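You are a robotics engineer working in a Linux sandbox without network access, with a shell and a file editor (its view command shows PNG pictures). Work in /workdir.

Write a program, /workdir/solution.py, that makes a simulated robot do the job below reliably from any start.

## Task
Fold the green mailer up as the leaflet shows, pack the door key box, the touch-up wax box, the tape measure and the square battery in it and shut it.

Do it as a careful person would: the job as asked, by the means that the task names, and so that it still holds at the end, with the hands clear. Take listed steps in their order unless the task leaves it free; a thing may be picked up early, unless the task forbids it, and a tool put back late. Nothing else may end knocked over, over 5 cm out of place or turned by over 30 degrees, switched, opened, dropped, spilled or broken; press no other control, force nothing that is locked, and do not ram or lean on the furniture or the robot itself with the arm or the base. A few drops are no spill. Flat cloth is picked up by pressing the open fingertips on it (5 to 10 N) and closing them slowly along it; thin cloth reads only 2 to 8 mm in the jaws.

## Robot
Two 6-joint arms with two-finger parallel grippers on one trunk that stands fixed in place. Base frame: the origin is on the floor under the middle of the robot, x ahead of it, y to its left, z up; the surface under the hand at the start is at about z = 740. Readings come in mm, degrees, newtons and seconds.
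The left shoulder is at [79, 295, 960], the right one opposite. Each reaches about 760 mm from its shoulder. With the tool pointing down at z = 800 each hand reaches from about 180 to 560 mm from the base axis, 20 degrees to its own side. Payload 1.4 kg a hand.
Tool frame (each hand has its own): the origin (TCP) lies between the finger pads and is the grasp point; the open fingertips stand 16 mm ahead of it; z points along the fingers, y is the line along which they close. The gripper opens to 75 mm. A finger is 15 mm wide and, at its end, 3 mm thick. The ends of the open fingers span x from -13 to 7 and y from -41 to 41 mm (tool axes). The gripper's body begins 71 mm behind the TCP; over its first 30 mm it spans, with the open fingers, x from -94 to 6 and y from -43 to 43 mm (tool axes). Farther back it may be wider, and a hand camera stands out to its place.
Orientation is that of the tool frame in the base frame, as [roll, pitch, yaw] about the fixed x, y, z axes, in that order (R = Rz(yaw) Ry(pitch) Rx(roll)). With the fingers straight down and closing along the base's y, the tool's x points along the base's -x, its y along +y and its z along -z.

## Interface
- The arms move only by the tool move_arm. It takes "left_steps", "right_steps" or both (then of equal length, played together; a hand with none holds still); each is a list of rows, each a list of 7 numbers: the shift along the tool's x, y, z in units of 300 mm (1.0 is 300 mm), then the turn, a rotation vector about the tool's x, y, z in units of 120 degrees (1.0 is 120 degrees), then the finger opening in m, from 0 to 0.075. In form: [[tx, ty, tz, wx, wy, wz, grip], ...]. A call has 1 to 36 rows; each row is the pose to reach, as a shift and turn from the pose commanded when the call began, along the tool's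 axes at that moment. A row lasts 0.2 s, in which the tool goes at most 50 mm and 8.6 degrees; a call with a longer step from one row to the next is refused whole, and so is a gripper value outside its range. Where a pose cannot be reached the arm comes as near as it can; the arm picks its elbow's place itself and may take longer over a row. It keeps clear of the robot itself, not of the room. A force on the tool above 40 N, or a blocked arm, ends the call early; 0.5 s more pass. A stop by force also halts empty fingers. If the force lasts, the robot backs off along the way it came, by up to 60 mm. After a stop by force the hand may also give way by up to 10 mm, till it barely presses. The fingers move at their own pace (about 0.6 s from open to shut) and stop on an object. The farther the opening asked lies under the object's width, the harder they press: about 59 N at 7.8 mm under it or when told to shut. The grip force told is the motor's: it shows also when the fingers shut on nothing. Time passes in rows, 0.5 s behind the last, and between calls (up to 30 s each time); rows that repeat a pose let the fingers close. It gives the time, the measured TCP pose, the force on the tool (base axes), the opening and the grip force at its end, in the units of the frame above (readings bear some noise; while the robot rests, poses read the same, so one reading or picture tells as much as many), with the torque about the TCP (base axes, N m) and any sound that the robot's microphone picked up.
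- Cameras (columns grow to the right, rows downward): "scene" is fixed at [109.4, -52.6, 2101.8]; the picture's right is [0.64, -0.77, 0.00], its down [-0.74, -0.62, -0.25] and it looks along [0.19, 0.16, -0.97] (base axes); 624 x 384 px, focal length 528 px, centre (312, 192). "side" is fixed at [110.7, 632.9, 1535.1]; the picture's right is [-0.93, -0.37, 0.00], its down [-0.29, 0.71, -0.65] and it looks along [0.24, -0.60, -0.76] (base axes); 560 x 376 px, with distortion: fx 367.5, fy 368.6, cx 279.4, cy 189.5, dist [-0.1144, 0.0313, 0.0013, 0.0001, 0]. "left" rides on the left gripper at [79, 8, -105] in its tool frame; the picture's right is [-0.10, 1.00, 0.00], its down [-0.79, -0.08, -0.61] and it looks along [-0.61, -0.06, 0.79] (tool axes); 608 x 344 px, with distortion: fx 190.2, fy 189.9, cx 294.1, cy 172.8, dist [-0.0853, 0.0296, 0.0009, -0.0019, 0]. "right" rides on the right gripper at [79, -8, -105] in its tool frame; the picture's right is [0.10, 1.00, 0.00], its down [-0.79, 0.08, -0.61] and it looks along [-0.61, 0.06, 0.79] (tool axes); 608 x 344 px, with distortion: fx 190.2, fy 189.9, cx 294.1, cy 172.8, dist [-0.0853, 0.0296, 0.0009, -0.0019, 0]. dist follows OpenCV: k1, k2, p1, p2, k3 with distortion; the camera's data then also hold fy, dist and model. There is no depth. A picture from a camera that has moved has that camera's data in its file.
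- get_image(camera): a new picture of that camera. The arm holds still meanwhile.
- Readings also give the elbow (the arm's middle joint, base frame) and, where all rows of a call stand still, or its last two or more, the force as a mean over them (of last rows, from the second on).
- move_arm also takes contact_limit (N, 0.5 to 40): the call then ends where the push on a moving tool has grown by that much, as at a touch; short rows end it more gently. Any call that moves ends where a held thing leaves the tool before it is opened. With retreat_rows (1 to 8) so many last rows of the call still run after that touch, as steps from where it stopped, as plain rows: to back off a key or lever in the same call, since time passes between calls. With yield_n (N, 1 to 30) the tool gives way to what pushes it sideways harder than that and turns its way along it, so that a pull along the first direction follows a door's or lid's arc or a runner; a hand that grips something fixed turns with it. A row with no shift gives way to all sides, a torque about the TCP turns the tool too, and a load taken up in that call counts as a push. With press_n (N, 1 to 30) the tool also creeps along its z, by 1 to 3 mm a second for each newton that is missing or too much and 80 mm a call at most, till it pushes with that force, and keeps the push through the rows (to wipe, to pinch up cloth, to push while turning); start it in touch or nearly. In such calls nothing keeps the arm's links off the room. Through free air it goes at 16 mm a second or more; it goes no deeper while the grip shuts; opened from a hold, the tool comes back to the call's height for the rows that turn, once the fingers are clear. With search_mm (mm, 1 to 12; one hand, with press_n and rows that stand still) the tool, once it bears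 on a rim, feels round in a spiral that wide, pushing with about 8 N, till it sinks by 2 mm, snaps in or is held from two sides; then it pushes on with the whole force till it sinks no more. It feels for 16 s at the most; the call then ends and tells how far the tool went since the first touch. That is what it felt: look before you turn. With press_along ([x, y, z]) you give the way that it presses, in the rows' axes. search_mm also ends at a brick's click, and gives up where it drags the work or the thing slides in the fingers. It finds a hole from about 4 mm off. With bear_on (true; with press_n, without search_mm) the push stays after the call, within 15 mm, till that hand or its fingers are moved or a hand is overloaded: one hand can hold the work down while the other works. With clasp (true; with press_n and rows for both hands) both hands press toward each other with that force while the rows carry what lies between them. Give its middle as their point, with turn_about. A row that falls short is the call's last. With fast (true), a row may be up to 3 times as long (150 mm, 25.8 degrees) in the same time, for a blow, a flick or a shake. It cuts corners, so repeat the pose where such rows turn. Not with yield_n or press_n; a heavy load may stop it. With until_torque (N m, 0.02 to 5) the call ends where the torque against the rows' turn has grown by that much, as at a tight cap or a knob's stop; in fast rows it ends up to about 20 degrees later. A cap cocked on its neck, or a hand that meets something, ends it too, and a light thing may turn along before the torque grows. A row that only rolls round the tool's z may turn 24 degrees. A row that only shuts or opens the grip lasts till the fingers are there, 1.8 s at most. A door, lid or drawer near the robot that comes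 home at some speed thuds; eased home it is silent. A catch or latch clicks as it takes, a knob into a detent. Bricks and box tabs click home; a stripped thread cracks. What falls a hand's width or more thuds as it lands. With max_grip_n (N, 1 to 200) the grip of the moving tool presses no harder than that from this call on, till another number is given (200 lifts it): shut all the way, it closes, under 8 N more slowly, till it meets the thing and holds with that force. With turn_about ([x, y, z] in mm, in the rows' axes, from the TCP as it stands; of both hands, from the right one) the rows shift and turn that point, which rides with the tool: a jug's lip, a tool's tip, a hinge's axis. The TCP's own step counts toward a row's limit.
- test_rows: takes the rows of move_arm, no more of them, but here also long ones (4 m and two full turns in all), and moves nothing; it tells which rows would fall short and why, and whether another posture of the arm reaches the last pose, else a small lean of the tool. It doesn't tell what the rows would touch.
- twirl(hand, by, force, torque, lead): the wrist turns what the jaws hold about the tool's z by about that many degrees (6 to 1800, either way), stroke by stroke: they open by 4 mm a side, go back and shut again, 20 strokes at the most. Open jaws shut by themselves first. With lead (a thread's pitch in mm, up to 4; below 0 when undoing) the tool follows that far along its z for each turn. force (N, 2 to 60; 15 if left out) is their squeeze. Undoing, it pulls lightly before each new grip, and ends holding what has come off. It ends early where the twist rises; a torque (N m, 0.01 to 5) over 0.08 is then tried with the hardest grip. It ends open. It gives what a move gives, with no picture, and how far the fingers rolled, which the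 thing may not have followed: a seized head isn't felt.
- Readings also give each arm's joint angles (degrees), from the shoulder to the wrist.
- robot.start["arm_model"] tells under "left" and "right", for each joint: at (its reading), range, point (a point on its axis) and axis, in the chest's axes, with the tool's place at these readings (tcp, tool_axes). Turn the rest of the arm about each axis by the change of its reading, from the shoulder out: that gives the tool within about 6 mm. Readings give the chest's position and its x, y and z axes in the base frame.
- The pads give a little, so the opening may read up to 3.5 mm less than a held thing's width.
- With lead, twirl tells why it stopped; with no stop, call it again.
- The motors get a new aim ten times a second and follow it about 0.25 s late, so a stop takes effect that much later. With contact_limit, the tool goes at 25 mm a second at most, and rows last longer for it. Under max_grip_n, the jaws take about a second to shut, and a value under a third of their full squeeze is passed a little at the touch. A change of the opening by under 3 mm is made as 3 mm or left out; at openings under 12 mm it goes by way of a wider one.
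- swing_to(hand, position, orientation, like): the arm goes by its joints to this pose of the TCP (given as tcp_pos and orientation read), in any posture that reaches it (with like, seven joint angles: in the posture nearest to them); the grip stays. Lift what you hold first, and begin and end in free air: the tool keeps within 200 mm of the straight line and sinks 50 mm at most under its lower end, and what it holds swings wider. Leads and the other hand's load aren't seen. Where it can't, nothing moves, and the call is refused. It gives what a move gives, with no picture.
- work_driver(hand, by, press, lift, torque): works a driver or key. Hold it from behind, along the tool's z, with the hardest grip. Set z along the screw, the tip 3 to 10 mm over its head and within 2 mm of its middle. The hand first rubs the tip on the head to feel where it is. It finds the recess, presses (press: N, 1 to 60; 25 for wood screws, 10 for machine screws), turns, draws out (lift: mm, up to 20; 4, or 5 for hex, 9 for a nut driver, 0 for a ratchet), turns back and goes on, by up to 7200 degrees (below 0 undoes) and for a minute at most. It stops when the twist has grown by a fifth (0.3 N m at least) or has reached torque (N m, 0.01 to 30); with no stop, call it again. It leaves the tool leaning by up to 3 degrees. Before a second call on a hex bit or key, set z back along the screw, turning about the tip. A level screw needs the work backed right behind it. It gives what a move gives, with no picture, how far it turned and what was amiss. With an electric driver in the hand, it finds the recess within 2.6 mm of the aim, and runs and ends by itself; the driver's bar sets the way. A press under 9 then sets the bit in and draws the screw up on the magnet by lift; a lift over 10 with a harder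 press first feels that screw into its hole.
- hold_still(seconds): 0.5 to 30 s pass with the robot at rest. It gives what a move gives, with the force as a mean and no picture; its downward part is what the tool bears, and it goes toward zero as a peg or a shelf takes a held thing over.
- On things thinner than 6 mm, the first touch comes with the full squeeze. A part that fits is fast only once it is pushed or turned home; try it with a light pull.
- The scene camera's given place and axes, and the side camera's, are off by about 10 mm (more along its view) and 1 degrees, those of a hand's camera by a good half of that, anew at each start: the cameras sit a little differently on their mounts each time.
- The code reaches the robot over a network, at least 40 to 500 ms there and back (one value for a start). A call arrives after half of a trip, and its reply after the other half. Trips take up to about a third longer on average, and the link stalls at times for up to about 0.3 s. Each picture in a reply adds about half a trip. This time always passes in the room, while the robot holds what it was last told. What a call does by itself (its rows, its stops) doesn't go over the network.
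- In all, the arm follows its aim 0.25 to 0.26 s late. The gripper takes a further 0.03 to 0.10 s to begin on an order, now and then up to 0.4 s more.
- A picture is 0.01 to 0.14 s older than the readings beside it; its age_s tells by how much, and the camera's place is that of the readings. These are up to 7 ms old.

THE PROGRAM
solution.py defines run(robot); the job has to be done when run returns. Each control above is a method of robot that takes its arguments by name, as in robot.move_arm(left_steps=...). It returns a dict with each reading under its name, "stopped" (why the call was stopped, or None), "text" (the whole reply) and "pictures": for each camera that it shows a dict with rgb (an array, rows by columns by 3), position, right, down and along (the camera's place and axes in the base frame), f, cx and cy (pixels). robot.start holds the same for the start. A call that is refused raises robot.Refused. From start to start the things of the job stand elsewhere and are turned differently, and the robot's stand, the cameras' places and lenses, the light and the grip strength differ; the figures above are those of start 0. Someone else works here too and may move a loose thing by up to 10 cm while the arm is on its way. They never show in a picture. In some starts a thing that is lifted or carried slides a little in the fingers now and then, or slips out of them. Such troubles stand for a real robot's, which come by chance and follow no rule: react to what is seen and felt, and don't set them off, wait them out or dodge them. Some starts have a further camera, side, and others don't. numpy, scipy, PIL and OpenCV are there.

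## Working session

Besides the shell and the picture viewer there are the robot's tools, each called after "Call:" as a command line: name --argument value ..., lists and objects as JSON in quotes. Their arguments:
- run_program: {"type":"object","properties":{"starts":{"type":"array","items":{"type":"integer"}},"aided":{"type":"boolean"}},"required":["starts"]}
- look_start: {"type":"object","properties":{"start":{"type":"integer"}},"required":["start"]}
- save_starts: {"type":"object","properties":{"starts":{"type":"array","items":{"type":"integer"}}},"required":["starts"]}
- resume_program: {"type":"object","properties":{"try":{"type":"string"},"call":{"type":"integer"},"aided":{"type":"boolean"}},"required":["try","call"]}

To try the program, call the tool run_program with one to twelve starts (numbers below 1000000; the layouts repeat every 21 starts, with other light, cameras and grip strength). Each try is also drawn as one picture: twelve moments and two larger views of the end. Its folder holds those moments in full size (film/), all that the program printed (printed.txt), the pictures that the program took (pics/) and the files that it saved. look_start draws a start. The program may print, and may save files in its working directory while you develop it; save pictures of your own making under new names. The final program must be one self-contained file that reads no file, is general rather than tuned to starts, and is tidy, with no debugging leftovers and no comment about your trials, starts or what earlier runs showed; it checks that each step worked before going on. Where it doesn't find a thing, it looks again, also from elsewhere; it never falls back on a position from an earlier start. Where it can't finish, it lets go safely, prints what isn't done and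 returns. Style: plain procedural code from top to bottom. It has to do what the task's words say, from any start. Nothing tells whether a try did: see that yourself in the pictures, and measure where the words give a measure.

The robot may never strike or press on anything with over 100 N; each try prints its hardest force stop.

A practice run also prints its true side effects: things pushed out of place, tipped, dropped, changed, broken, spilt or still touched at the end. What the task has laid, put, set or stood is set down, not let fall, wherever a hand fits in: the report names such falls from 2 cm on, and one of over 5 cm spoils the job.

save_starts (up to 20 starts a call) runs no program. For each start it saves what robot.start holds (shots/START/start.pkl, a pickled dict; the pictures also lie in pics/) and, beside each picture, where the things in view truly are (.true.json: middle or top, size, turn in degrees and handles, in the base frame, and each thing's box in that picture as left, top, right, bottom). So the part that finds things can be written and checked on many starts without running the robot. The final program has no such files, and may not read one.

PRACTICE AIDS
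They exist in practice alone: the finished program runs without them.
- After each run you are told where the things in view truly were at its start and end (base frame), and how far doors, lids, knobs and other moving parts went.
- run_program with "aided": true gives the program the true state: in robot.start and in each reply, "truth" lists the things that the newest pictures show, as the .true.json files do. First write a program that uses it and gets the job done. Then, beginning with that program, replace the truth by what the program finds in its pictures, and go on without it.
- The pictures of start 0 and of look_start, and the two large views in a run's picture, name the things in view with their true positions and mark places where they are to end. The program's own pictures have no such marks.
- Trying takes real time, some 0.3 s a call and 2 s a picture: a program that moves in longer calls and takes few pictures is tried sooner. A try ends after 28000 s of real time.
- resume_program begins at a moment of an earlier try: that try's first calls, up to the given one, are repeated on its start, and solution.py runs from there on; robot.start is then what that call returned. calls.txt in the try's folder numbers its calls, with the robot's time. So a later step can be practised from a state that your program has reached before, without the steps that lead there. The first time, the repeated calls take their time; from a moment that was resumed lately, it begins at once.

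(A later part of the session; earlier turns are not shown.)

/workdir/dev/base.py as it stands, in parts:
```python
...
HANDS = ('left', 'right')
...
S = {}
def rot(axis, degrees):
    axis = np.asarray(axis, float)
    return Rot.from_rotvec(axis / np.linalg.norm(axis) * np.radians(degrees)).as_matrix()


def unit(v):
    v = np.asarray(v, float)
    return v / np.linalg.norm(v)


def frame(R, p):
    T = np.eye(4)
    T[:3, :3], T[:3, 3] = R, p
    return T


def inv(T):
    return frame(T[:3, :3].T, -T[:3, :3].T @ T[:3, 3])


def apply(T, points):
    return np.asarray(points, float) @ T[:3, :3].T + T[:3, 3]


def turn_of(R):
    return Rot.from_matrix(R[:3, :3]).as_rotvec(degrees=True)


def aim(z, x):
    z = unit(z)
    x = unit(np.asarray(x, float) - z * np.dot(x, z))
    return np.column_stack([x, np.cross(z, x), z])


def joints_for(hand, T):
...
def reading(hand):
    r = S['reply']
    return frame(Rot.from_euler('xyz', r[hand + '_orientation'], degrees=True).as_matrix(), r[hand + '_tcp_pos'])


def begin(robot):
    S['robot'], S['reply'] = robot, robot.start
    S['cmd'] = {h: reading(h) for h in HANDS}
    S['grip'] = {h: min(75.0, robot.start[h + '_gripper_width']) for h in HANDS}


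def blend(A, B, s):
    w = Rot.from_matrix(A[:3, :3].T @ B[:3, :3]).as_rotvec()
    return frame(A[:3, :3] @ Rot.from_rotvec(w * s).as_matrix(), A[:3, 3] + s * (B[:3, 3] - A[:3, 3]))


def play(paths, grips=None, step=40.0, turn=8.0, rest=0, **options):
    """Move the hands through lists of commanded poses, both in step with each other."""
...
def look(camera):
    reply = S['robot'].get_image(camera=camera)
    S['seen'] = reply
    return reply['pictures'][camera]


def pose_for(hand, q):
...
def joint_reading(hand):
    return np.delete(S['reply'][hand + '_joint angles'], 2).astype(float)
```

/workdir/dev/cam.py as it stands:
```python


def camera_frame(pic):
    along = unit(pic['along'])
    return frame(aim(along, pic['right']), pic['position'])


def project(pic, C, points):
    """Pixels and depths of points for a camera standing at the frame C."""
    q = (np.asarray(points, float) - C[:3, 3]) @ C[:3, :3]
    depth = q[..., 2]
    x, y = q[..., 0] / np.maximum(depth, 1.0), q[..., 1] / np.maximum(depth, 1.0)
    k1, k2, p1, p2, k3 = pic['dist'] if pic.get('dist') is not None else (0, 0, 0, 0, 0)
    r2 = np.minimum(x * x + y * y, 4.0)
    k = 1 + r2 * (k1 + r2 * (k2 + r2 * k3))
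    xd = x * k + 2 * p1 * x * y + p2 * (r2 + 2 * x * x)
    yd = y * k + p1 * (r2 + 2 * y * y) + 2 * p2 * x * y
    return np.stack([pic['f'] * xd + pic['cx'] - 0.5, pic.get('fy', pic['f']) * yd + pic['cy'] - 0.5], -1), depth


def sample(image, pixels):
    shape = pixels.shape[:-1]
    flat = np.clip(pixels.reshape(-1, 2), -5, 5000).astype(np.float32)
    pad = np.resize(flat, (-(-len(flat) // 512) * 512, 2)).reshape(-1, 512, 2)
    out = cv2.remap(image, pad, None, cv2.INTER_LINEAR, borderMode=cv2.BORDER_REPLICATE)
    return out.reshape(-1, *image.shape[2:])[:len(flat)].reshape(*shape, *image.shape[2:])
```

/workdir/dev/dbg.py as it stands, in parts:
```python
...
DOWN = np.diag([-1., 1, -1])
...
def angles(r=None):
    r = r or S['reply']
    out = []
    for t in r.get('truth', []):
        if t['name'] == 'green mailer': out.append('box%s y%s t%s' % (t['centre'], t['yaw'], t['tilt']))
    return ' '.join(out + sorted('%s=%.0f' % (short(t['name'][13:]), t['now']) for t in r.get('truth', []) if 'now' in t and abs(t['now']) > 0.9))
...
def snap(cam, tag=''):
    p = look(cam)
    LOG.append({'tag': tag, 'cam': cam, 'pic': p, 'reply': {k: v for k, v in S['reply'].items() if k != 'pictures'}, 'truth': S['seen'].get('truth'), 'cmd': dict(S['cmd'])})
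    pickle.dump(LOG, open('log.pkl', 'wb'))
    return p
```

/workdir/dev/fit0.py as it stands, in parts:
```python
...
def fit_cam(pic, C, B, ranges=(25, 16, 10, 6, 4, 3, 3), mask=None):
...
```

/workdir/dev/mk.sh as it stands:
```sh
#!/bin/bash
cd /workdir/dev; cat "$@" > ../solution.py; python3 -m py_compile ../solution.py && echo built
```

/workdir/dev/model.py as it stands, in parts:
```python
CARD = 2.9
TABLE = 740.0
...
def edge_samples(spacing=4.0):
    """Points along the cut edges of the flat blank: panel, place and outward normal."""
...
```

View /workdir/tmp/m.png

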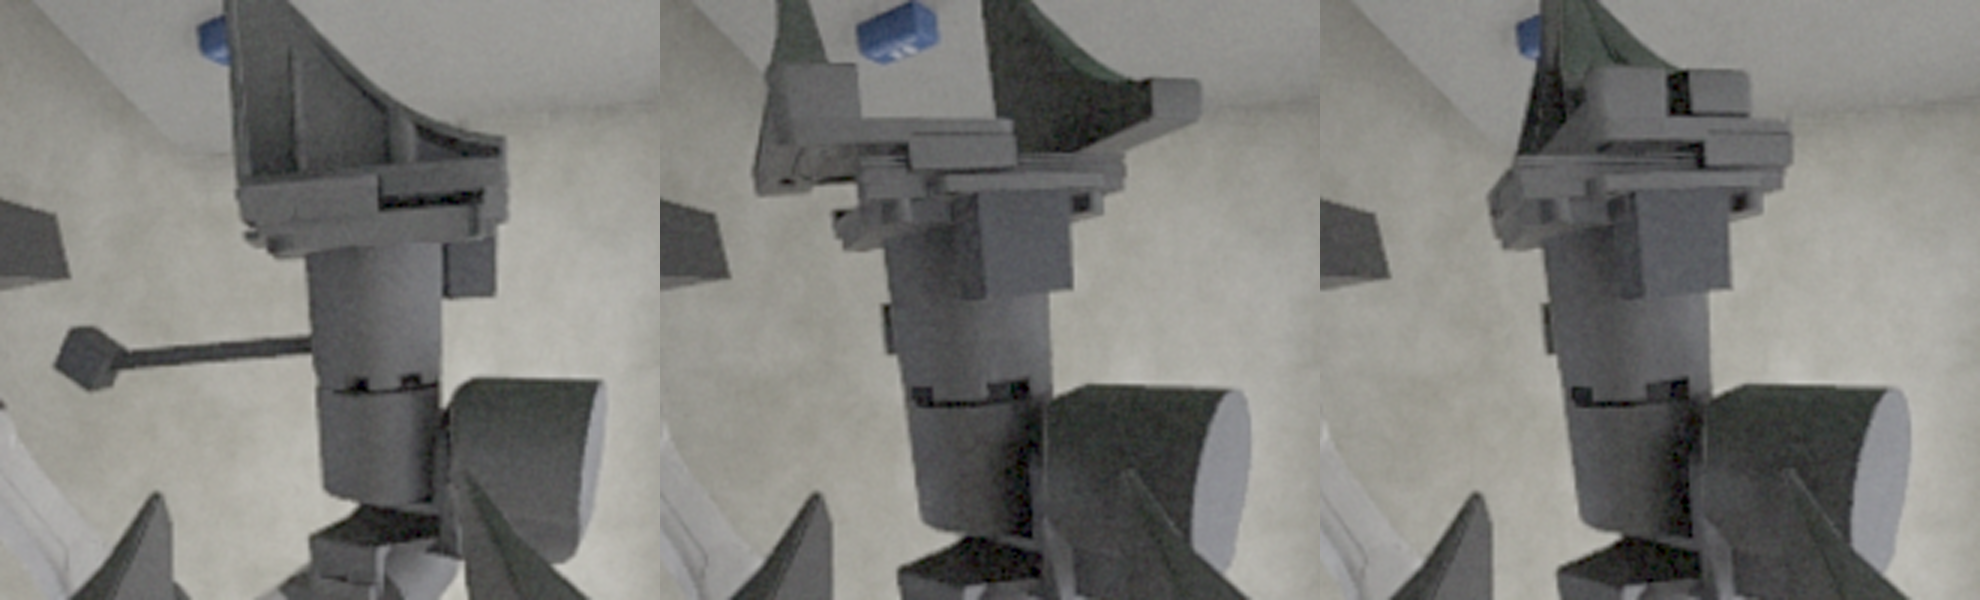

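```bash
cd /workdir; cat > tmp/sfm.py <<'E'
for f in ['base','cam','model','fit0','loc']: exec(open(f'/workdir/dev/{f}.py').read())
from scipy.optimize import least_squares
from scipy.sparse import lil_matrix
np.set_printoptions(precision=2, suppress=True, linewidth=200)
NOM={'left':frame(Rot.from_rotvec([-28.45,-31.35,91.77],degrees=True).as_matrix(),[79.2,7.8,-104.7]),'right':frame(Rot.from_rotvec([-30.58,-27.7,81.1],degrees=True).as_matrix(),[79.2,-7.8,-104.7])}
views=[]
for s in range(40):
    d=pickle.load(open(f'shots/{s}/start.pkl','rb'))
    for i,h in enumerate(HANDS): views.append((2*s+i,h,d['pictures'][h],75.0))
for s in (2,13,16,5):
    L=pickle.load(open(f'runs/006_start{s}/log.pkl','rb'))
    for i,h in enumerate(HANDS):
        for e in [e for e in L if e['tag']=='cal' and e['cam']==h][:6]: views.append((2*s+i,h,e['pic'],e['reply'][h+'_gripper_width']))
# polyline for +y finger: inner low ... tip ... outer
V=np.array([(-42,0,-40),(-16,0,-5),(-4,0,13),(0,0.3,16),(1,2.2,16),(5,6,-6),(6,15,-45),(6,17,-62)],float)
def chain(V,w):
    P=[];T=[]
    for k,n in enumerate([8,6,1,1,7,9,5]):
        for s in (np.arange(n)+0.5)/n*0.8+0.1: P.append(V[k]+s*(V[k+1]-V[k])); T.append(V[k+1]-V[k])
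    P=np.array(P)+[0,w/2,0]; T=np.array(T); T/=np.linalg.norm(T,axis=1)[:,None]
    return np.vstack([P,P*[1,-1,1]]),np.vstack([T,-T*[1,-1,1]])
def mount(h,x): return frame(Rot.from_rotvec(x[3:],degrees=True).as_matrix()@NOM[h][:3,:3],NOM[h][:3,3]+x[:3])
def feat(p):
    rgb=cv2.GaussianBlur(p['rgb'].astype(np.float32),(0,0),0.7)
    return (rgb[...,1]+np.maximum(0,rgb[...,1]-(rgb[...,0]+rgb[...,2])/2)*1.5).astype(np.float32)
F=[feat(v[2]) for v in views]
def search(p,f,C,V,w,L):
    P,T=chain(V,w); px=project(p,C,P)[0]; t=project(p,C,P+T)[0]-px
    n=np.stack([t[:,1],-t[:,0]],1); n/=np.linalg.norm(n,axis=1)[:,None]
    off=np.arange(-L-1,L+1.01,0.5); pr=sample(f,px[:,None]+off[None,:,None]*n[:,None])
    g=(pr[:,4:]-pr[:,:-4]); gn=g/(pr[:,4:]+pr[:,:-4]+10); o=off[2:-2]
    k=np.clip(np.argmax(gn*(1-0.3*(o/L)**2),1),1,len(o)-2); i=np.arange(len(k))
    for _ in range(2): k=np.clip(k+np.argmax([g[i,k-1],g[i,k],g[i,k+1]],0)-1,1,len(o)-2)
    a,b,c=g[i,k-1],g[i,k],g[i,k+1]
    e=o[k]+0.5*np.clip(0.5*(a-c)/np.minimum(a-2*b+c,-1e-6),-1,1)
    ok=gn[i,k]>0.06
    if w<10: ok&=np.tile(np.arange(37)>=16,2)
    return px+e[:,None]*n,n,ok
M=np.zeros((80,6)); V0=V.copy()
for it,L in enumerate([25,15,10,6,4,3,2,2]):
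    obs=[search(v[2],f,mount(v[1],M[v[0]]),V,v[3],L) for v,f in zip(views,F)]
    fs=max(0.4,L/6)
    def rv(v,o,V,m): return ((project(v[2],mount(v[1],m),chain(V,v[3])[0])[0]-o[0])*o[1]).sum(1)*o[2]
    for gn in range(4):
        nv=V.size; H=np.zeros((nv+480,nv+480)); b=np.zeros(nv+480)
        allr=[]
        for v,o in zip(views,obs):
            m=M[v[0]]; r=rv(v,o,V,m); allr+=list(r[o[2]])
            J=np.array([(rv(v,o,V+0.01*e.reshape(-1,3),m)-r)/0.01 for e in np.eye(nv)]+[(rv(v,o,V,m+0.01*e)-r)/0.01 for e in np.eye(6)]).T
            w=1/(1+(r/fs)**2)/fs**2/4
            idx=np.r_[np.arange(nv),nv+6*v[0]+np.arange(6)]
            H[np.ix_(idx,idx)]+=J.T@(J*w[:,None]); b[idx]+=J.T@(w*r)
        pr=np.r_[np.ones(nv)/(3.0**2 if it>1 else 0.3**2),np.tile([1/4.**2]*3+[1/0.5**2]*3,80)]
        dx=np.linalg.solve(H+np.diag(pr),-(b+pr*np.r_[(V-V0).ravel(),M.ravel()]))
        V=V+dx[:nv].reshape(-1,3); M=M+dx[nv:].reshape(-1,6)
    print(L,len(allr),np.median(np.abs(allr)))
print(V); print(M.mean(0),M.std(0))
pickle.dump((V,M),open('tmp/sfm.pkl','wb'))
ims=[]
for v in [views[26],views[11],views[80],views[81]]:
    im=cv2.resize((255*(v[2]['rgb'][...,::-1]/255.)**0.55).astype(np.uint8),None,fx=3,fy=3,interpolation=cv2.INTER_CUBIC)
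    for sg in (1,-1):
        px=project(v[2],mount(v[1],M[v[0]]),(V+[0,v[3]/2,0])*[1,sg,1])[0]
        cv2.polylines(im,[np.round(((px+0.5)*3-0.5)*16).astype(np.int32)],False,(0,0,255),1,cv2.LINE_AA,4)
    ims.append(im[390:820,420:1340])
cv2.imwrite('tmp/m.png',np.vstack([np.hstack(ims[:2]),np.hstack(ims[2:])]))
E
time python3 tmp/sfm.py
```

```text
25 8984 1.2538183820890008
15 8978 0.6465714699035672
10 8946 0.25068306044243877
6 8841 0.17781538772707783
4 8814 0.1478926982456737
3 8799 0.13636682713509907
2 8761 0.12797223293210397
2 8768 0.12547338334131486
[[-47.09   1.86 -35.15]
 [-16.06  -0.24  -0.72]
 [ -3.29  -0.36  12.82]
 [  5.06  -0.35  13.4 ]
 [  8.41   1.37  14.48]
 [  7.85   6.93 -13.87]
 [  8.33  21.67 -50.26]
 [ 11.34  21.23 -61.02]]
[-0.41 -0.21  0.16  0.04 -0.01  0.02] [4.8  3.   5.97 0.31 0.26 0.21]
real	0m33.410s
user	0m32.919s
sys	0m0.496s
```

View /workdir/tmp/m.png

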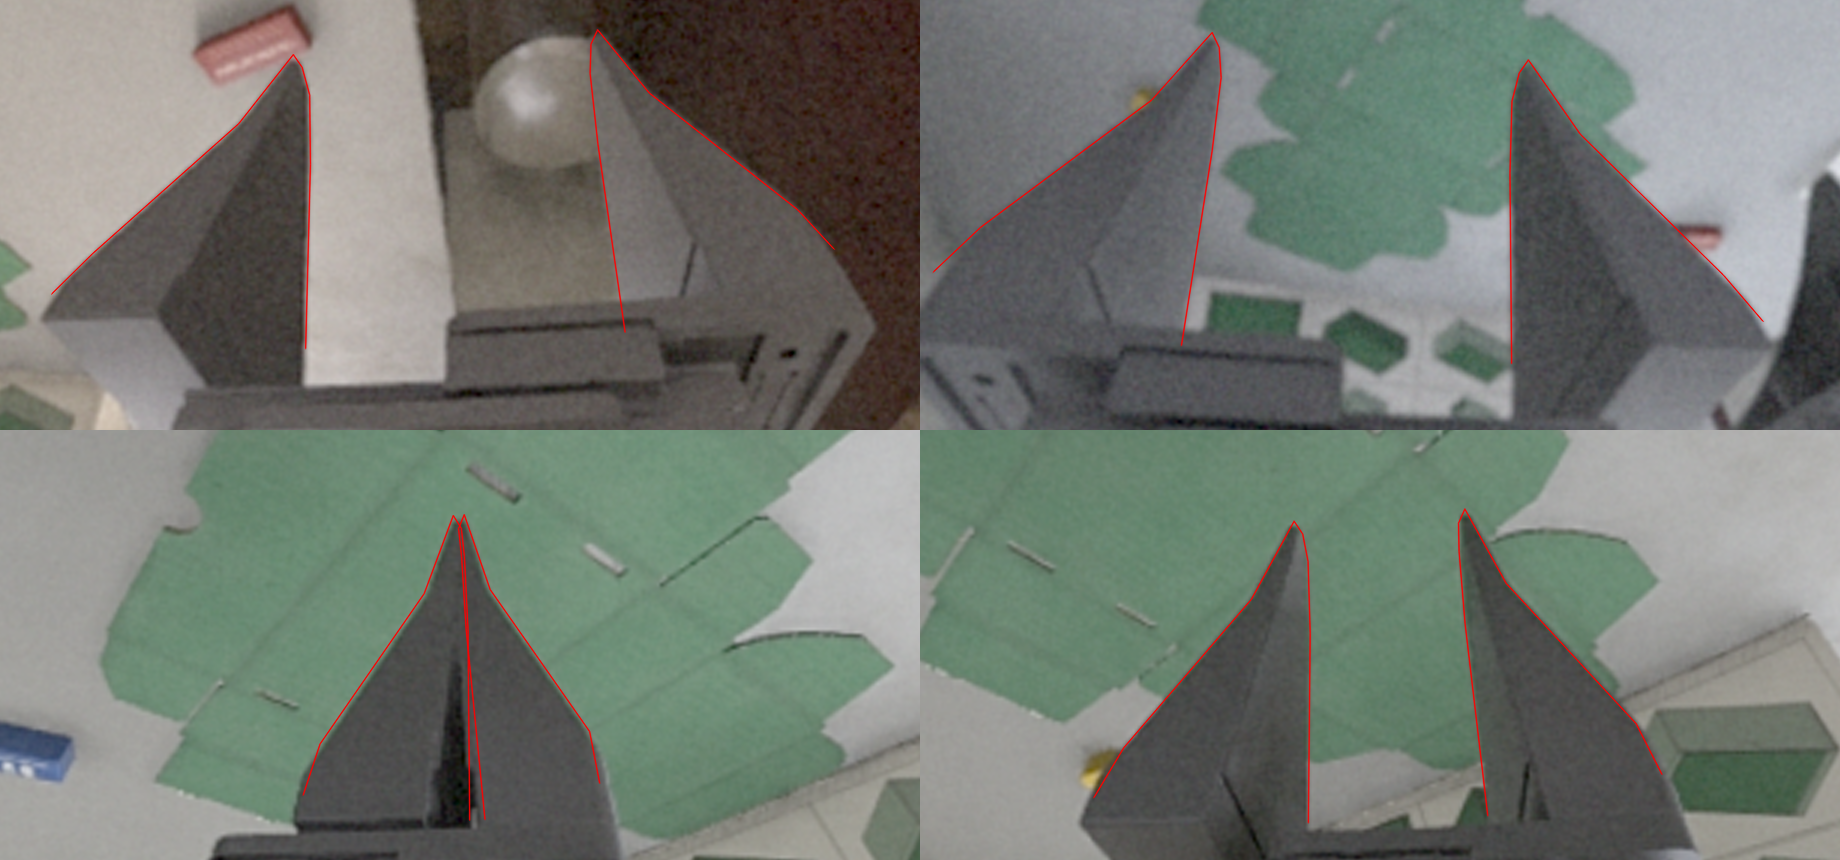

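```bash
cd /workdir; cat > tmp/kin1.py <<'E'
for f in ['base','cam','model','fit0','loc']: exec(open(f'/workdir/dev/{f}.py').read())
from scipy.optimize import least_squares
np.set_printoptions(precision=2, suppress=True, linewidth=200)
NOM={'left':frame(Rot.from_rotvec([-28.45,-31.35,91.77],degrees=True).as_matrix(),[79.2,7.8,-104.7]),'right':frame(Rot.from_rotvec([-30.58,-27.7,81.1],degrees=True).as_matrix(),[79.2,-7.8,-104.7])}
def mount(h,x): return frame(Rot.from_rotvec(x[3:],degrees=True).as_matrix()@NOM[h][:3,:3],NOM[h][:3,3]+x[:3])
V,M=pickle.load(open('tmp/sfm.pkl','rb'))
def selfmask(p,C,w):
    m=np.zeros(p['rgb'].shape[:2],np.float32)
    for sg in (1,-1):
        px=project(p,C,(np.vstack([V,[[11,22,-68],[-40,22,-68],[-80,0,-50]]])+[0,w/2,0])*[1,sg,1])[0]
        cv2.fillPoly(m,[np.round(px).astype(np.int32)],1)
    px=project(p,C,[[12,-45,-60],[12,45,-60],[5,52,-90],[-20,52,-140],[-20,-52,-140],[5,-52,-90]])[0]
    cv2.fillPoly(m,[np.round(px).astype(np.int32)],1)
    return cv2.dilate(m,np.ones((9,9)))
def true_B(th):
    t={t['name']:t for t in th}; m=t['green mailer']; 
    loc={'front wall':(0,-82.8),'back wall':(0,82.9),'lid':(0,164.3)}
    for s,w in ((1,'right '),(-1,'left ')):
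        loc.update({w+'back ear':(s*108.6,81.6),w+'front ear':(s*108.6,-81.6),w+'inner wall':(s*181.8,0),w+'outer wall':(s*117.5,0),w+'wall top':(s*149.8,0),w+'lid wing':(s*98.3,165)})
    a=[(0,0)]+[v for k,v in loc.items() if 'green mailer '+k in t]; b=[m['centre'][:2]]+[t['green mailer '+k]['centre'][:2] for k in loc if 'green mailer '+k in t]
    a=np.array(a,float);b=np.array(b); A=a-a.mean(0);Bc=b-b.mean(0)
    y=np.degrees(np.arctan2((A[:,0]*Bc[:,1]-A[:,1]*Bc[:,0]).sum(),(A*Bc).sum())); R=rot(Z,y)
    return frame(R,[*(b.mean(0)-R[:2,:2]@a.mean(0)),740])
if __name__=='__main__':
  out={}
  for s in (2,13,16,5):
    L=pickle.load(open(f'runs/006_start{s}/log.pkl','rb'))
    B=true_B(sum([e['truth'] for e in L],[]))
    for i,h in enumerate(HANDS):
        Mt=mount(h,M[2*s+i]); D=[]
        for e in [e for e in L if e['tag']=='cal' and e['cam']==h]:
            p=e['pic']; S['reply']=e['reply']; T=reading(h)
            C,(tg,r,P,N)=fit_cam(p,T@Mt,B,mask=selfmask(p,Mt,e['reply'][h+'_gripper_width']))
            T2=C@inv(Mt)
            q=joint_reading(h); 
            D.append(dict(C=C,T=T,q=q,qc=joints_for(h,e['cmd'][h])[0],n=len(r),r=r,P=P,N=N,tg=tg,pic=p))
            if s in (2,) : print(s,h[0],len(r),np.median(np.abs(r)).round(2),'dtcp',T2[:3,3]-T[:3,3],'dq',joints_for(h,T2)[0]-q,'e',np.round(q-D[-1]['qc'],1))
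        out[s,h]=(B,Mt,D)
  pickle.dump(out,open('tmp/kin.pkl','wb'))
E
python3 tmp/kin1.py
```

```text
2 l 243 0.31 dtcp [ 0.45 -6.04 -1.65] dq [ 0.94 -1.84  3.18 -4.22  0.58  0.11] e [-0.1 -1.4  2.  -1.2 -0.2 -0.8]
2 l 251 0.24 dtcp [ 0.04 -4.07 -1.54] dq [ 0.63 -3.22  6.03 -5.68  0.46 -0.13] e [-0.2 -1.4  1.4 -1.  -0.1 -0.5]
2 l 205 0.25 dtcp [ 0.29 -4.43 -1.75] dq [ 0.68 -3.16  5.87 -5.61  0.59 -0.12] e [-0.3 -1.2  0.1  1.  -0.2 -0.5]
2 l 200 0.26 dtcp [-1.04 -1.95 -1.09] dq [ 0.73 -1.8   3.56 -4.81  1.47 -0.22] e [-0.3  1.4  0.1  0.3  0.6 -0.7]
2 l 181 0.16 dtcp [ 0.99 -5.67  0.81] dq [ 0.67 -1.69  2.9  -3.7   0.61 -0.35] e [-0.3  0.9 -1.3 -0.1 -0.6  0.6]
2 l 154 0.17 dtcp [ 0.18 -4.34 -0.4 ] dq [ 0.66 -2.91  5.62 -5.32  0.77 -0.28] e [-0.1 -1.3  1.7 -1.   0.8 -0.6]
2 l 260 0.24 dtcp [-0.69 -4.89 -0.29] dq [ 0.81 -2.43  4.3  -4.75  0.62 -0.21] e [-0.   1.2  0.3 -0.1 -0.7 -0.9]
2 l 233 0.23 dtcp [-0.77 -2.82  0.81] dq [ 0.69 -2.36  4.44 -4.54  1.03 -0.14] e [-0.4 -1.5  1.7 -1.3 -1.2 -1. ]
2 l 342 0.26 dtcp [-4.9  -6.31  0.02] dq [ 1.4  -1.02  2.67 -3.38  1.44  0.01] e [ 0.2  1.5  0.1  0.3 -1.   0.9]
2 l 164 0.23 dtcp [-4.   -6.06  2.69] dq [ 0.89 -2.41  5.04 -4.88  0.46 -0.89] e [ 0.5 -1.3  0.4 -0.3  0.8  0.7]
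2 l 251 0.27 dtcp [ 0.61 -5.7   0.69] dq [ 0.71 -2.25  4.04 -4.3   0.42 -0.15] e [-0.2  1.4  1.1 -1.   0.6  0.6]
2 l 214 0.37 dtcp [ 0.4  -6.03 -2.42] dq [ 0.4  -1.87  3.24 -4.3  -0.54 -0.08] e [-0.2 -1.   1.1 -1.  -0.8 -1. ]
2 l 201 0.18 dtcp [-0.41 -4.33 -6.24] dq [ 0.98 -3.53  6.62 -6.82  1.18  0.42] e [-0.3 -0.8  0.1 -0.1  0.7 -0.8]
2 l 204 0.25 dtcp [-1.97 -4.7  -3.2 ] dq [ 0.95 -2.77  5.53 -5.81  1.13 -0.17] e [ 0.3  0.7  0.1  0.1  0.7 -0.7]
2 r 229 0.29 dtcp [-0.37  5.18 -2.77] dq [ 0.92 -1.22  2.59 -3.29  1.26  1.41] e [ 0.  -1.1  1.  -0.7 -0.5 -0.5]
2 r 214 0.3 dtcp [-0.48  5.37 -2.33] dq [ 0.83 -1.5   3.13 -3.56  1.25  1.28] e [ 0.2 -0.4 -0.6  0.3 -0.5 -0.4]
2 r 199 0.26 dtcp [ 0.51  3.8  -2.49] dq [ 0.77 -1.34  2.8  -3.28  1.31  1.48] e [-0.3  1.4 -1.3  1.1 -0.3 -0.3]
2 r 168 0.15 dtcp [ 0.8   1.55 -0.94] dq [ 0.46 -0.97  1.95 -2.57  1.32  1.16] e [-0.2  0.5 -0.3  0.7  0.9  1.1]
2 r 284 0.24 dtcp [-0.83  4.45  1.91] dq [ 1.09 -1.02  1.54 -2.36  1.39  1.59] e [ 0.3  1.7 -1.4  1.3 -0.6  0.8]
2 r 318 0.2 dtcp [-0.6   2.43 -0.91] dq [ 0.59 -1.69  3.64 -3.2   1.19  1.27] e [-0.1 -0.8  0.  -0.5 -0.9 -0.9]
2 r 200 0.34 dtcp [ 1.67  1.96 -1.32] dq [ 0.46 -1.06  2.24 -2.82  1.38  1.16] e [-0.2  0.1 -0.1  0.4  0.8  0.6]
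2 r 191 0.21 dtcp [-2.45  5.2   0.21] dq [ 1.2  -1.02  2.14 -3.42  1.29  1.91] e [ 0.3  1.6 -0.8 -0.5  0.6  0.7]
2 r 223 0.2 dtcp [-2.34  5.25  1.42] dq [ 1.11 -1.33  2.33 -2.55  1.54  1.32] e [ 0.2 -0.9  0.8 -1.  -0.7  0.8]
2 r 164 0.2 dtcp [-0.98  5.32  1.05] dq [ 1.06 -0.55  0.78 -1.47  1.35  1.15] e [ 0.1 -0.8  0.1 -0.1 -0.4 -1. ]
2 r 241 0.32 dtcp [-0.2   2.36 -2.75] dq [ 0.76 -1.23  2.22 -2.7   1.16  1.13] e [ 0.4  1.4 -0.5  0.5 -0.6 -0.8]
2 r 232 0.19 dtcp [ 0.12  1.82 -0.4 ] dq [ 0.55 -1.72  3.24 -3.52  1.48  1.27] e [-0.6 -1.1  0.6  0.5  0.8  0.6]
2 r 133 0.23 dtcp [-0.29  2.84  0.12] dq [ 0.48 -0.32  0.68 -1.11  1.03  0.57] e [-0.2 -1.9  1.8 -1.1 -0.7  0.8]
2 r 217 0.28 dtcp [ 0.16  4.68 -1.54] dq [ 0.88 -1.44  2.71 -2.84  1.16  1.49] e [-0.  -1.4  1.2 -0.7 -0.5 -0.9]
```

```bash
cd /workdir; cat > tmp/kin2.py <<'E'
for f in ['base','cam','model','fit0','loc']: exec(open(f'/workdir/dev/{f}.py').read())
from scipy.optimize import least_squares
np.set_printoptions(precision=2, suppress=True, linewidth=200)
out=pickle.load(open('tmp/kin.pkl','rb'))
def grav(h,q):
    T=pose_for(h,q); a=np.radians([q[1],q[1]+q[2]-13.76,q[1]+q[2]+q[3]-90])
    az=np.radians(-q[0] if h=='left' else q[0]); rad=np.array([np.cos(az),np.sin(az),0])
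    w=(74*np.cos(a[2])*1.3+0.8*70*(T[:3,2]@rad))/1000*9.8
    e=w+(1.3+0.5)*0.252*np.sin(a[1])*9.8
    s=e+(1.3+1+0.7)*0.264*np.sin(a[0])*9.8
    j6=0.8*0.07*9.8*(T[:3,2]@np.cross(Z,rad))
    return np.array([0,s,e,w,j6,0])
def model(h,d,x,Mt,use):
    q=joints_for(h,d['T'])[0]; e=np.clip((q-d['qc'])/np.array([.3,1,.6,.6,.6,.6]),-1,1)
    dq=x[:6]+use[1]*x[15:21]*grav(h,q)/[1,8,4,1,0.3,1]+use[2]*x[21:27]*e
    T=pose_for(h,q+dq); T[:3,3]+=use[0]*x[12:15]
    T[:3,3]+=use[3]*x[27]*(d['T'][:3,3]-pose_for(h,q+dq)[:3,3])
    return T@frame(Rot.from_rotvec(x[9:12],degrees=True).as_matrix(),x[6:9])
for name,use in [('A',(0,0,0,0)),('A+base',(1,0,0,0)),('grav',(0,1,0,0)),('back',(0,0,1,0)),('grav+back',(0,1,1,0)),('all',(1,1,1,0)),('pin',(0,1,1,1))]:
    R=[];XS=[]
    for (s,h),(B,Mt,D) in out.items():
        def res(x):
            r=[]
            for d in D:
                T=model(h,d,x,Mt,use); T2=d['C']@inv(Mt)
                r+=[*(T[:3,3]-T2[:3,3]),*(turn_of(T@inv(T2))*3)]
            return np.r_[r,x[:27]/20,x[27]/2]
        o=least_squares(res,np.zeros(28),loss='soft_l1'); R.append(o.fun[:-28].reshape(-1,6)); XS.append(o.x)
    R=np.vstack(R); print(name,np.sqrt((R**2).mean(0))/[1,1,1,3,3,3])
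    if name in('grav+back',): print(np.array(XS)[:,:12]); print(np.array(XS)[:,15:])
E
python3 tmp/kin2.py
```

```text
A [1.58 1.77 1.3  0.29 0.26 0.25]
A+base [0.81 1.38 1.26 0.27 0.23 0.24]
grav [1.41 1.55 1.23 0.26 0.21 0.24]
back [1.27 1.57 1.24 0.27 0.24 0.21]
grav+back [1.05 1.28 1.15 0.25 0.2  0.21]
[[ 0.88 -2.18  0.92 -3.59  0.77 -0.23 -0.54  0.29  2.57  0.16 -0.63  0.01]
 [ 0.8  -2.29  0.18 -2.47  1.12  0.56 -0.64 -0.25  0.68  0.08 -0.17  0.76]
 [ 1.12 -0.39  0.91 -1.7   2.38  0.72 -0.18 -0.52  0.13  0.27 -0.33 -0.32]
 [-0.11  1.97 -2.16 -0.08  0.68  0.26 -0.19  0.2  -2.03 -0.04 -0.48  0.11]
 [-0.93  0.2  -2.74 -0.31 -0.96  3.54 -1.92 -1.75  2.21  0.11 -0.22 -2.16]
 [-0.37  0.04 -2.55  4.27  2.02 -1.14 -1.12  0.18  4.88  0.2  -0.37 -1.28]
 [-0.47 -3.94  1.66 -3.14 -1.65  0.78 -0.67 -0.42  2.56 -0.01 -0.35 -0.46]
 [ 1.84 -3.84  1.08 -2.51  2.54 -1.94 -0.36 -1.26  1.95 -0.1  -0.94 -0.97]]
[[-0.    0.05  2.16  0.5  -0.46 -0.    0.15 -0.05  0.12 -0.01  0.15 -0.13  0.  ]
 [ 0.    0.87  1.78 -0.08  0.32  0.    0.27  0.08 -0.05 -0.13  0.   -0.05  0.  ]
 [ 0.   -0.02  0.08  0.71 -0.13  0.    0.11  0.08  0.08 -0.15  0.05 -0.    0.  ]
 [ 0.   -0.92  1.79  0.22  0.15 -0.    0.17  0.01 -0.05 -0.06 -0.04  0.04  0.  ]
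 [-0.   -0.74  3.65  0.23 -0.1  -0.    0.09 -0.06 -0.11 -0.09 -0.02 -0.01  0.  ]
 [ 0.    1.93 -1.43  1.86 -0.41 -0.    0.27  0.18 -0.12 -0.01  0.17  0.02  0.  ]
 [-0.    1.35  1.79  0.26 -0.54  0.    0.17  0.13  0.21  0.09  0.06  0.16  0.  ]
 [-0.    2.04  0.34  0.59 -0.51 -0.    0.23  0.21  0.17 -0.02  0.51  0.2   0.  ]]
all [0.57 0.82 0.97 0.2  0.2  0.19]
pin [1.03 1.24 1.13 0.25 0.2  0.21]
```

```bash
cd /workdir
cat > dev/vis.py <<'E'


FINGER = np.array([(-47.1, 1.9, -35.2), (-16.1, -0.2, -0.7), (-3.3, -0.4, 12.8), (5.1, -0.4, 13.4), (8.4, 1.4, 14.5),
                   (7.9, 6.9, -13.9), (8.3, 21.7, -50.3), (11.3, 21.2, -61.0)])


def nudged(T, x):
    return frame(Rot.from_rotvec(x[3:6], degrees=True).as_matrix() @ T[:3, :3], T[:3, 3] + x[:3])


def solve(residuals, x, sigma, scale, rounds=4, centre=None):
    """Robust Gauss-Newton fit with a Gaussian prior. Gives the estimate and its covariance."""
    centre = np.zeros(len(x)) if centre is None else centre
    prior = 1 / np.asarray(sigma, float) ** 2
    for _ in range(rounds):
        r = residuals(x)
        J = np.array([(residuals(x + 0.01 * e) - r) / 0.01 for e in np.eye(len(x))]).T
        w = 1 / (scale ** 2 + r ** 2)
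        cover = np.linalg.inv(J.T @ (J * w[:, None]) + np.diag(prior))
        x = x - cover @ (J.T @ (w * r) + prior * (x - centre))
    return x, cover


def normals_in_picture(pixels, ahead):
    t = ahead - pixels
    return np.stack([t[:, 1], -t[:, 0]], 1) / (np.linalg.norm(t, axis=1)[:, None] + 1e-9)


def best_step(score, offsets, reach):
    k = np.clip(np.argmax(score * (1 - 0.3 * (offsets / reach) ** 2), 1), 1, len(offsets) - 2)
    i = np.arange(len(k))
    a, b, c = score[i, k - 1], score[i, k], score[i, k + 1]
    return offsets[k] + 0.5 * np.clip(0.5 * (a - c) / np.minimum(a - 2 * b + c, -1e-6), -1, 1), b


def fit_mount(hand, pics):
    """Find how the hand's camera sits, from the outlines of the open fingers in its pictures."""
    given = inv(pics[0]['tool']) @ camera_frame(pics[0])
    points, ahead = [], []
    for a, b, n in zip(FINGER, FINGER[1:], (8, 6, 1, 1, 7, 9, 5)):
        for side in (1, -1):
            for s in (np.arange(n) + 0.5) / n * 0.8 + 0.1:
                points.append((a + s * (b - a) + [0, 37.5, 0]) * [1, side, 1])
                ahead.append(points[-1] + side * unit(b - a) * [1, side, 1])
    rgb = cv2.GaussianBlur(np.mean([p['rgb'] for p in pics], 0).astype(np.float32), (0, 0), 0.7)
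    light = rgb[..., 1] + 1.5 * np.maximum(0, rgb[..., 1] - (rgb[..., 0] + rgb[..., 2]) / 2)

    def outline(x):
        pixels = project(pics[0], nudged(given, x), points)[0]
        return pixels, normals_in_picture(pixels, project(pics[0], nudged(given, x), ahead)[0])

    def contrast(x):
        pixels, n = outline(x)
        outside, inside = sample(light, pixels + 3 * n), sample(light, pixels - 3 * n)
        return np.minimum((outside - inside) / (outside + inside + 10), 0.25).mean()

    x = max((np.array([a, b, c, 0, 0, 0.0]) for a in range(-15, 16, 3) for b in range(-9, 10, 3) for c in range(-18, 19, 3)), key=contrast)
    for reach in (5, 3, 2, 2):
        pixels, n = outline(x)
        offsets = np.arange(-reach - 1, reach + 1.01, 0.5)
        profile = sample(light, pixels[:, None] + offsets[None, :, None] * n[:, None])
        shift, _ = best_step(profile[:, 4:] - profile[:, :-4], offsets[2:-2], 10 * reach)
        found = pixels + shift[:, None] * n
        x, _ = solve(lambda x: ((project(pics[0], nudged(given, x), points)[0] - found) * n).sum(1), x, [10] * 3 + [0.6] * 3, max(0.4, reach / 5))
    S['mount'][hand] = nudged(given, x)
    return np.median(np.abs(shift))


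def own_fingers(pic):
    """Mask of what the gripper hides in its own camera's picture."""
    mask = np.zeros(pic['rgb'].shape[:2], np.float32)
    if pic['name'] in HANDS:
        finger = np.vstack([FINGER, [(11, 22, -68), (-40, 22, -68), (-80, 0, -50)]]) + [0, pic['width'] / 2, 0]
        body = [(12, -45, -60), (12, 45, -60), (5, 52, -90), (-20, 52, -140), (-20, -52, -140), (5, -52, -90)]
        for shape in (finger, finger * [1, -1, 1], body):
            cv2.fillPoly(mask, [np.round(project(pic, S['mount'][pic['name']], shape)[0]).astype(np.int32)], 1)
    return cv2.dilate(mask, np.ones((9, 9)))


def green_share(pic):
    """How much of each pixel is green card, from 0 to 1."""
    rgb = pic['rgb'].astype(np.float32)
    g = (rgb[..., 1] - (rgb[..., 0] + rgb[..., 2]) / 2) / (rgb.sum(-1) + 15)
    smooth = cv2.blur(g, (5, 5))
    low = np.percentile(smooth, 25)
    card = smooth[smooth > low + 0.06]
    high = np.percentile(card, 50) if len(card) > 200 else low + 0.14
    return np.clip((g - low) / (high - low), 0, 1).astype(np.float32)


EDGE_PANEL, EDGE_POINT, EDGE_NORMAL = edge_samples()


def fit_flat(pic, C, sigma, reaches=(25, 16, 10, 6, 4, 3, 3), skip=()):
    """Refine the camera's frame C, given in the box frame, on the outline of the flat blank."""
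    keep = ~((np.abs(np.abs(EDGE_POINT[:, 1]) - 55.5) < 3) & (np.abs(EDGE_POINT[:, 0]) < 136)) & ~np.isin(EDGE_PANEL, skip)
    P, N = EDGE_POINT[keep].copy(), EDGE_NORMAL[keep]
    P[:, 2] = np.where(((C[:3, 3] - P) * N).sum(1) > 0, 0, CARD)
    green, hidden = green_share(pic), own_fingers(pic)
    size = np.array(green.shape[::-1])
    x = np.zeros(6)
    for reach in reaches:
        pixels, depth = project(pic, nudged(C, x), P)
        n = normals_in_picture(pixels, project(pic, nudged(C, x), P + np.cross(N, Z))[0])
        n *= np.sign(((project(pic, nudged(C, x), P + N)[0] - pixels) * n).sum(1))[:, None]
        offsets = np.arange(-reach - 3, reach + 3.01, 0.5)
        run = np.cumsum(sample(green, pixels[:, None] + offsets[None, :, None] * n[:, None]), 1)
        shift, strength = best_step((2 * run[:, 6:-6] - run[:, :-12] - run[:, 12:]) / 6, offsets[6:-6] + 0.25, reach)
        found = pixels + shift[:, None] * n
        ok = (strength > 0.4) & (depth > 20) & (found > 4).all(1) & (found < size - 5).all(1) & (sample(hidden, found) < 0.01)
        miss = lambda x: ((project(pic, nudged(C, x), P[ok])[0] - found[ok]) * n[ok]).sum(1)
        x, cover = solve(miss, x, sigma, max(0.7, reach / 4))
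    return nudged(C, x), cover, int((np.abs(miss(x)) < 1.0).sum())


def gravity_share(q):
    upper, fore = np.sin(np.radians([q[1], q[1] + q[2] - 13.76]))
    return upper + 0.57 * fore - 1.3, fore - 0.85


def joint_error(q, e):
    shoulder, elbow = gravity_share(q)
    return e[:6] + np.array([0, e[9] * shoulder, e[10] * elbow, 0, 0, 0])


def true_pose(hand, q, e=None):
    e = S['error'][hand] if e is None else e
    T = pose_for(hand, q + joint_error(q, e))
    T[:3, 3] += e[6:9]
    return T @ nudged(np.eye(4), e[11:17])


def joints_to_read(hand, T):
    e = S['error'][hand]
    T = T @ inv(nudged(np.eye(4), e[11:17]))
    T[:3, 3] -= e[6:9]
    q = joints_for(hand, T)[0]
    return q - joint_error(q - e[:6], e)


def where(hand):
    return true_pose(hand, joints_for(hand, reading(hand))[0])


def photo(camera):
    pic = dict(look(camera), name=camera)
    if camera in HANDS:
        pic.update(tool=reading(camera), width=S['reply'][camera + '_gripper_width'], q=joints_for(camera, reading(camera))[0])
    return pic


ERROR_SIGMA = np.array([1.0, 2, 2.5, 3, 2, 1.5, 4, 4, 4, 1.0, 1.5, 0.7, 0.5, 0.7, 0.3, 0.3, 0.3])


def box_frame(x):
    return frame(rot(Z, x[2]), [x[0], x[1], TABLE])


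def fit_arms():
    """Fit the joint errors of both arms and the blank's places to all sightings so far."""
    count = len(ERROR_SIGMA)

    def residuals(x):
        out = []
        for hand, q, place, C, weight in S['sightings']:
            e = x[count * HANDS.index(hand):][:count]
            D = inv(box_frame(x[2 * count + 3 * place:])) @ true_pose(hand, q, e) @ S['mount'][hand]
            out.append(weight @ np.r_[D[:3, 3] - C[:3, 3], turn_of(D @ inv(C))])
        return np.concatenate(out)

    x = np.r_[S['error']['left'], S['error']['right'], np.ravel(S['places'])]
    centre = np.r_[np.zeros(2 * count), np.ravel(S['places'])]
    x, _ = solve(residuals, x, np.r_[ERROR_SIGMA, ERROR_SIGMA, [100] * 3 * len(S['places'])], 1.5, 5, centre)
    S['error'] = {'left': x[:count], 'right': x[count:2 * count]}
    S['places'] = list(x[2 * count:].reshape(-1, 3))
    S['box'] = box_frame(S['places'][-1])
    return residuals(x)


def sight_blank(pic, **options):
    hand = pic['name']
    guess = inv(S['box']) @ true_pose(hand, pic['q']) @ S['mount'][hand]
    C, cover, hits = fit_flat(pic, guess, [30] * 3 + [8] * 3, **options)
    if hits >= 60:
        lever = np.eye(6)
        lever[:3, 3:] = -np.radians(np.cross(np.eye(3), C[:3, 3] - (C @ inv(S['mount'][hand]))[:3, 3])).T * -1
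        noise = lever @ np.diag([0.8] * 3 + [0.2] * 3) ** 2 @ lever.T
        S['sightings'].append((hand, pic['q'], len(S['places']) - 1, C, np.linalg.inv(np.linalg.cholesky(4 * cover + noise))))
    return hits


def drive(paths, grips=None, step=25.0, turn=5.0, rest=0, **options):
    """Take the true hands through lists of poses, making up for joint errors and joint friction."""
    hands = list(paths)
    last = {h: S['goal'][h] for h in hands}
    state = {h: joints_for(h, reading(h))[0] for h in hands}
    lead = {h: joints_for(h, S['cmd'][h])[0] - state[h] for h in hands}
    rows = {h: [] for h in hands}
    for k in range(max(len(p) for p in paths.values())):
        goal = {h: paths[h][min(k, len(paths[h]) - 1)] for h in hands}
        n = max(max(np.linalg.norm(goal[h][:3, 3] - last[h][:3, 3]) / step,
                    np.linalg.norm(turn_of(inv(last[h]) @ goal[h])) / turn) for h in hands)
        n = max(1, int(np.ceil(n)))
        for h in hands:
            for i in range(n):
                q = joints_to_read(h, blend(last[h], goal[h], (i + 1) / n))
                friction = np.array([0.3, np.clip(1.15 + 0.9 * gravity_share(q)[0], 0.8, 1.4), 0.65, 0.68, 0.7, 0.76])
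                moving = np.abs(q - state[h]) > 0.08
                lead[h] = np.where(moving, friction * np.sign(q - state[h]), np.clip(lead[h], -friction, friction))
                state[h] = np.where(moving, q, state[h])
                rows[h].append(pose_for(h, state[h] + lead[h]))
        last = goal
    stopped = play(rows, grips, step=48.0, turn=8.4, rest=rest, **options)
    for h in hands:
        S['goal'][h] = where(h) if stopped else last[h]
    return stopped


def move(hand, *poses, grip=None, **options):
    return drive({hand: list(poses) or [S['goal'][hand]]}, {} if grip is None else {hand: grip}, **options)


def start_up(robot):
    begin(robot)
    S['error'] = {h: np.zeros(len(ERROR_SIGMA)) for h in HANDS}
    S['goal'] = {h: reading(h) for h in HANDS}
    S['mount'], S['sightings'] = {}, []
E
cat >> dev/dbg.py <<'E'

def tool(tip, z, x, offset=(0, 0, 16)):
    """pose in the world for a tip given in the box frame"""
    R = aim(z, x)
    return S['box'] @ frame(R, np.asarray(tip, float) - R @ offset)
def tip(h, offset=(0, 0, 16)):
    return apply(inv(S['box']) @ where(h), offset)
def tell(tag, *hands):
    r = S['reply']
    for h in hands:
        G = apply(inv(S['box']) @ S['goal'][h], [0, 0, 16])
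        print(tag, h[0], 't%.0f' % r['clock'], 'tip', tip(h), 'goal', G, 'F', np.array(r[h + '_ft_force']) @ S['box'][:3, :3], 'w', r[h + '_gripper_width'], r['stopped'] or '', r.get('sound') or '')
def calibrate():
    t = {t['name']: t for t in S['reply']['truth']}['green mailer']
    S['places'] = [np.array([t['centre'][0], t['centre'][1], t['yaw']])]
    S['box'] = box_frame(S['places'][0])
    c = S['box'][:3, 3]
    park = {'left': frame(DOWN, [300, 330, 900]), 'right': frame(DOWN, [300, -330, 900])}
    drive({h: [park[h]] for h in HANDS}, step=35, turn=6)
    for h in HANDS:
        s = 1 if h == 'left' else -1
        pics = []
        for d, z, x in (([20, 60 * s, 100], [0, 0, -1], [-1, 0, 0]), ([0, -30 * s, 60], [0, -0.4 * s, -1], [-1, 0, 0]), ([20, 70 * s, 60], [0.1, -0.3 * s, -1], [0, s, 0]), ([-50, 20 * s, 60], [0.4, 0, -1], [-1, 0.5 * s, 0])):
            move(h, frame(aim(z, x), c + d), rest=1, step=35, turn=6)
            pics.append(photo(h))
        print('mount', fit_mount(h, pics), S['mount'][h][:3, 3], [sight_blank(p) for p in pics])
        move(h, park[h], step=35, turn=6)
    r = fit_arms()
    print('res', np.abs(r).max(), np.std(r), S['places'], S['error'])
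def save_state():
    print('STATE', repr({k: S[k] for k in ('places',)}))
    pickle.dump({k: v for k, v in S.items() if k not in ('robot', 'reply', 'seen')}, open('state_%d.pkl' % S['reply']['clock'], 'wb'))
E
cat > dev/e5.py <<'E'

def run(robot):
    start_up(robot)
    calibrate()
    save_state()
    RZ, RX = [-0.4, 0, -1], [0, -1, 0]
    move('right', tool([45, -10, 40], RZ, RX), grip=0); tell('a', 'right')
    for z in (15, 8, 6, 4, 2, 0, -2, -4, -8):
        move('right', tool([45, -10, z], RZ, RX), rest=2); tell('r', 'right')
    LZ, LX = [0.3, 0.3, -1], [0, -1, 0]
    move('left', tool([-50, -125, 40], LZ, LX), grip=0); tell('a', 'left')
    for z in (10, 4, 2, 0, -2):
        move('left', tool([-50, -125, z], LZ, LX), rest=2); tell('l', 'left')
    for v in (-120, -116, -113, -110, -107):
        move('left', tool([-50, v, -1], LZ, LX), rest=2); tell('l', 'left')
    snap('left'); print(angles())
    for a in (3, 6, 10, 15, 25, 40):
        move('left', tool([-50, -54 - 53 * np.cos(np.radians(a)), 53 * np.sin(np.radians(a))], LZ, LX), rest=1); tell('l', 'left'); print(angles())
    snap('left'); print(angles())
E
dev/mk.sh base.py cam.py model.py vis.py dbg.py e5.py
```

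```text
built
```

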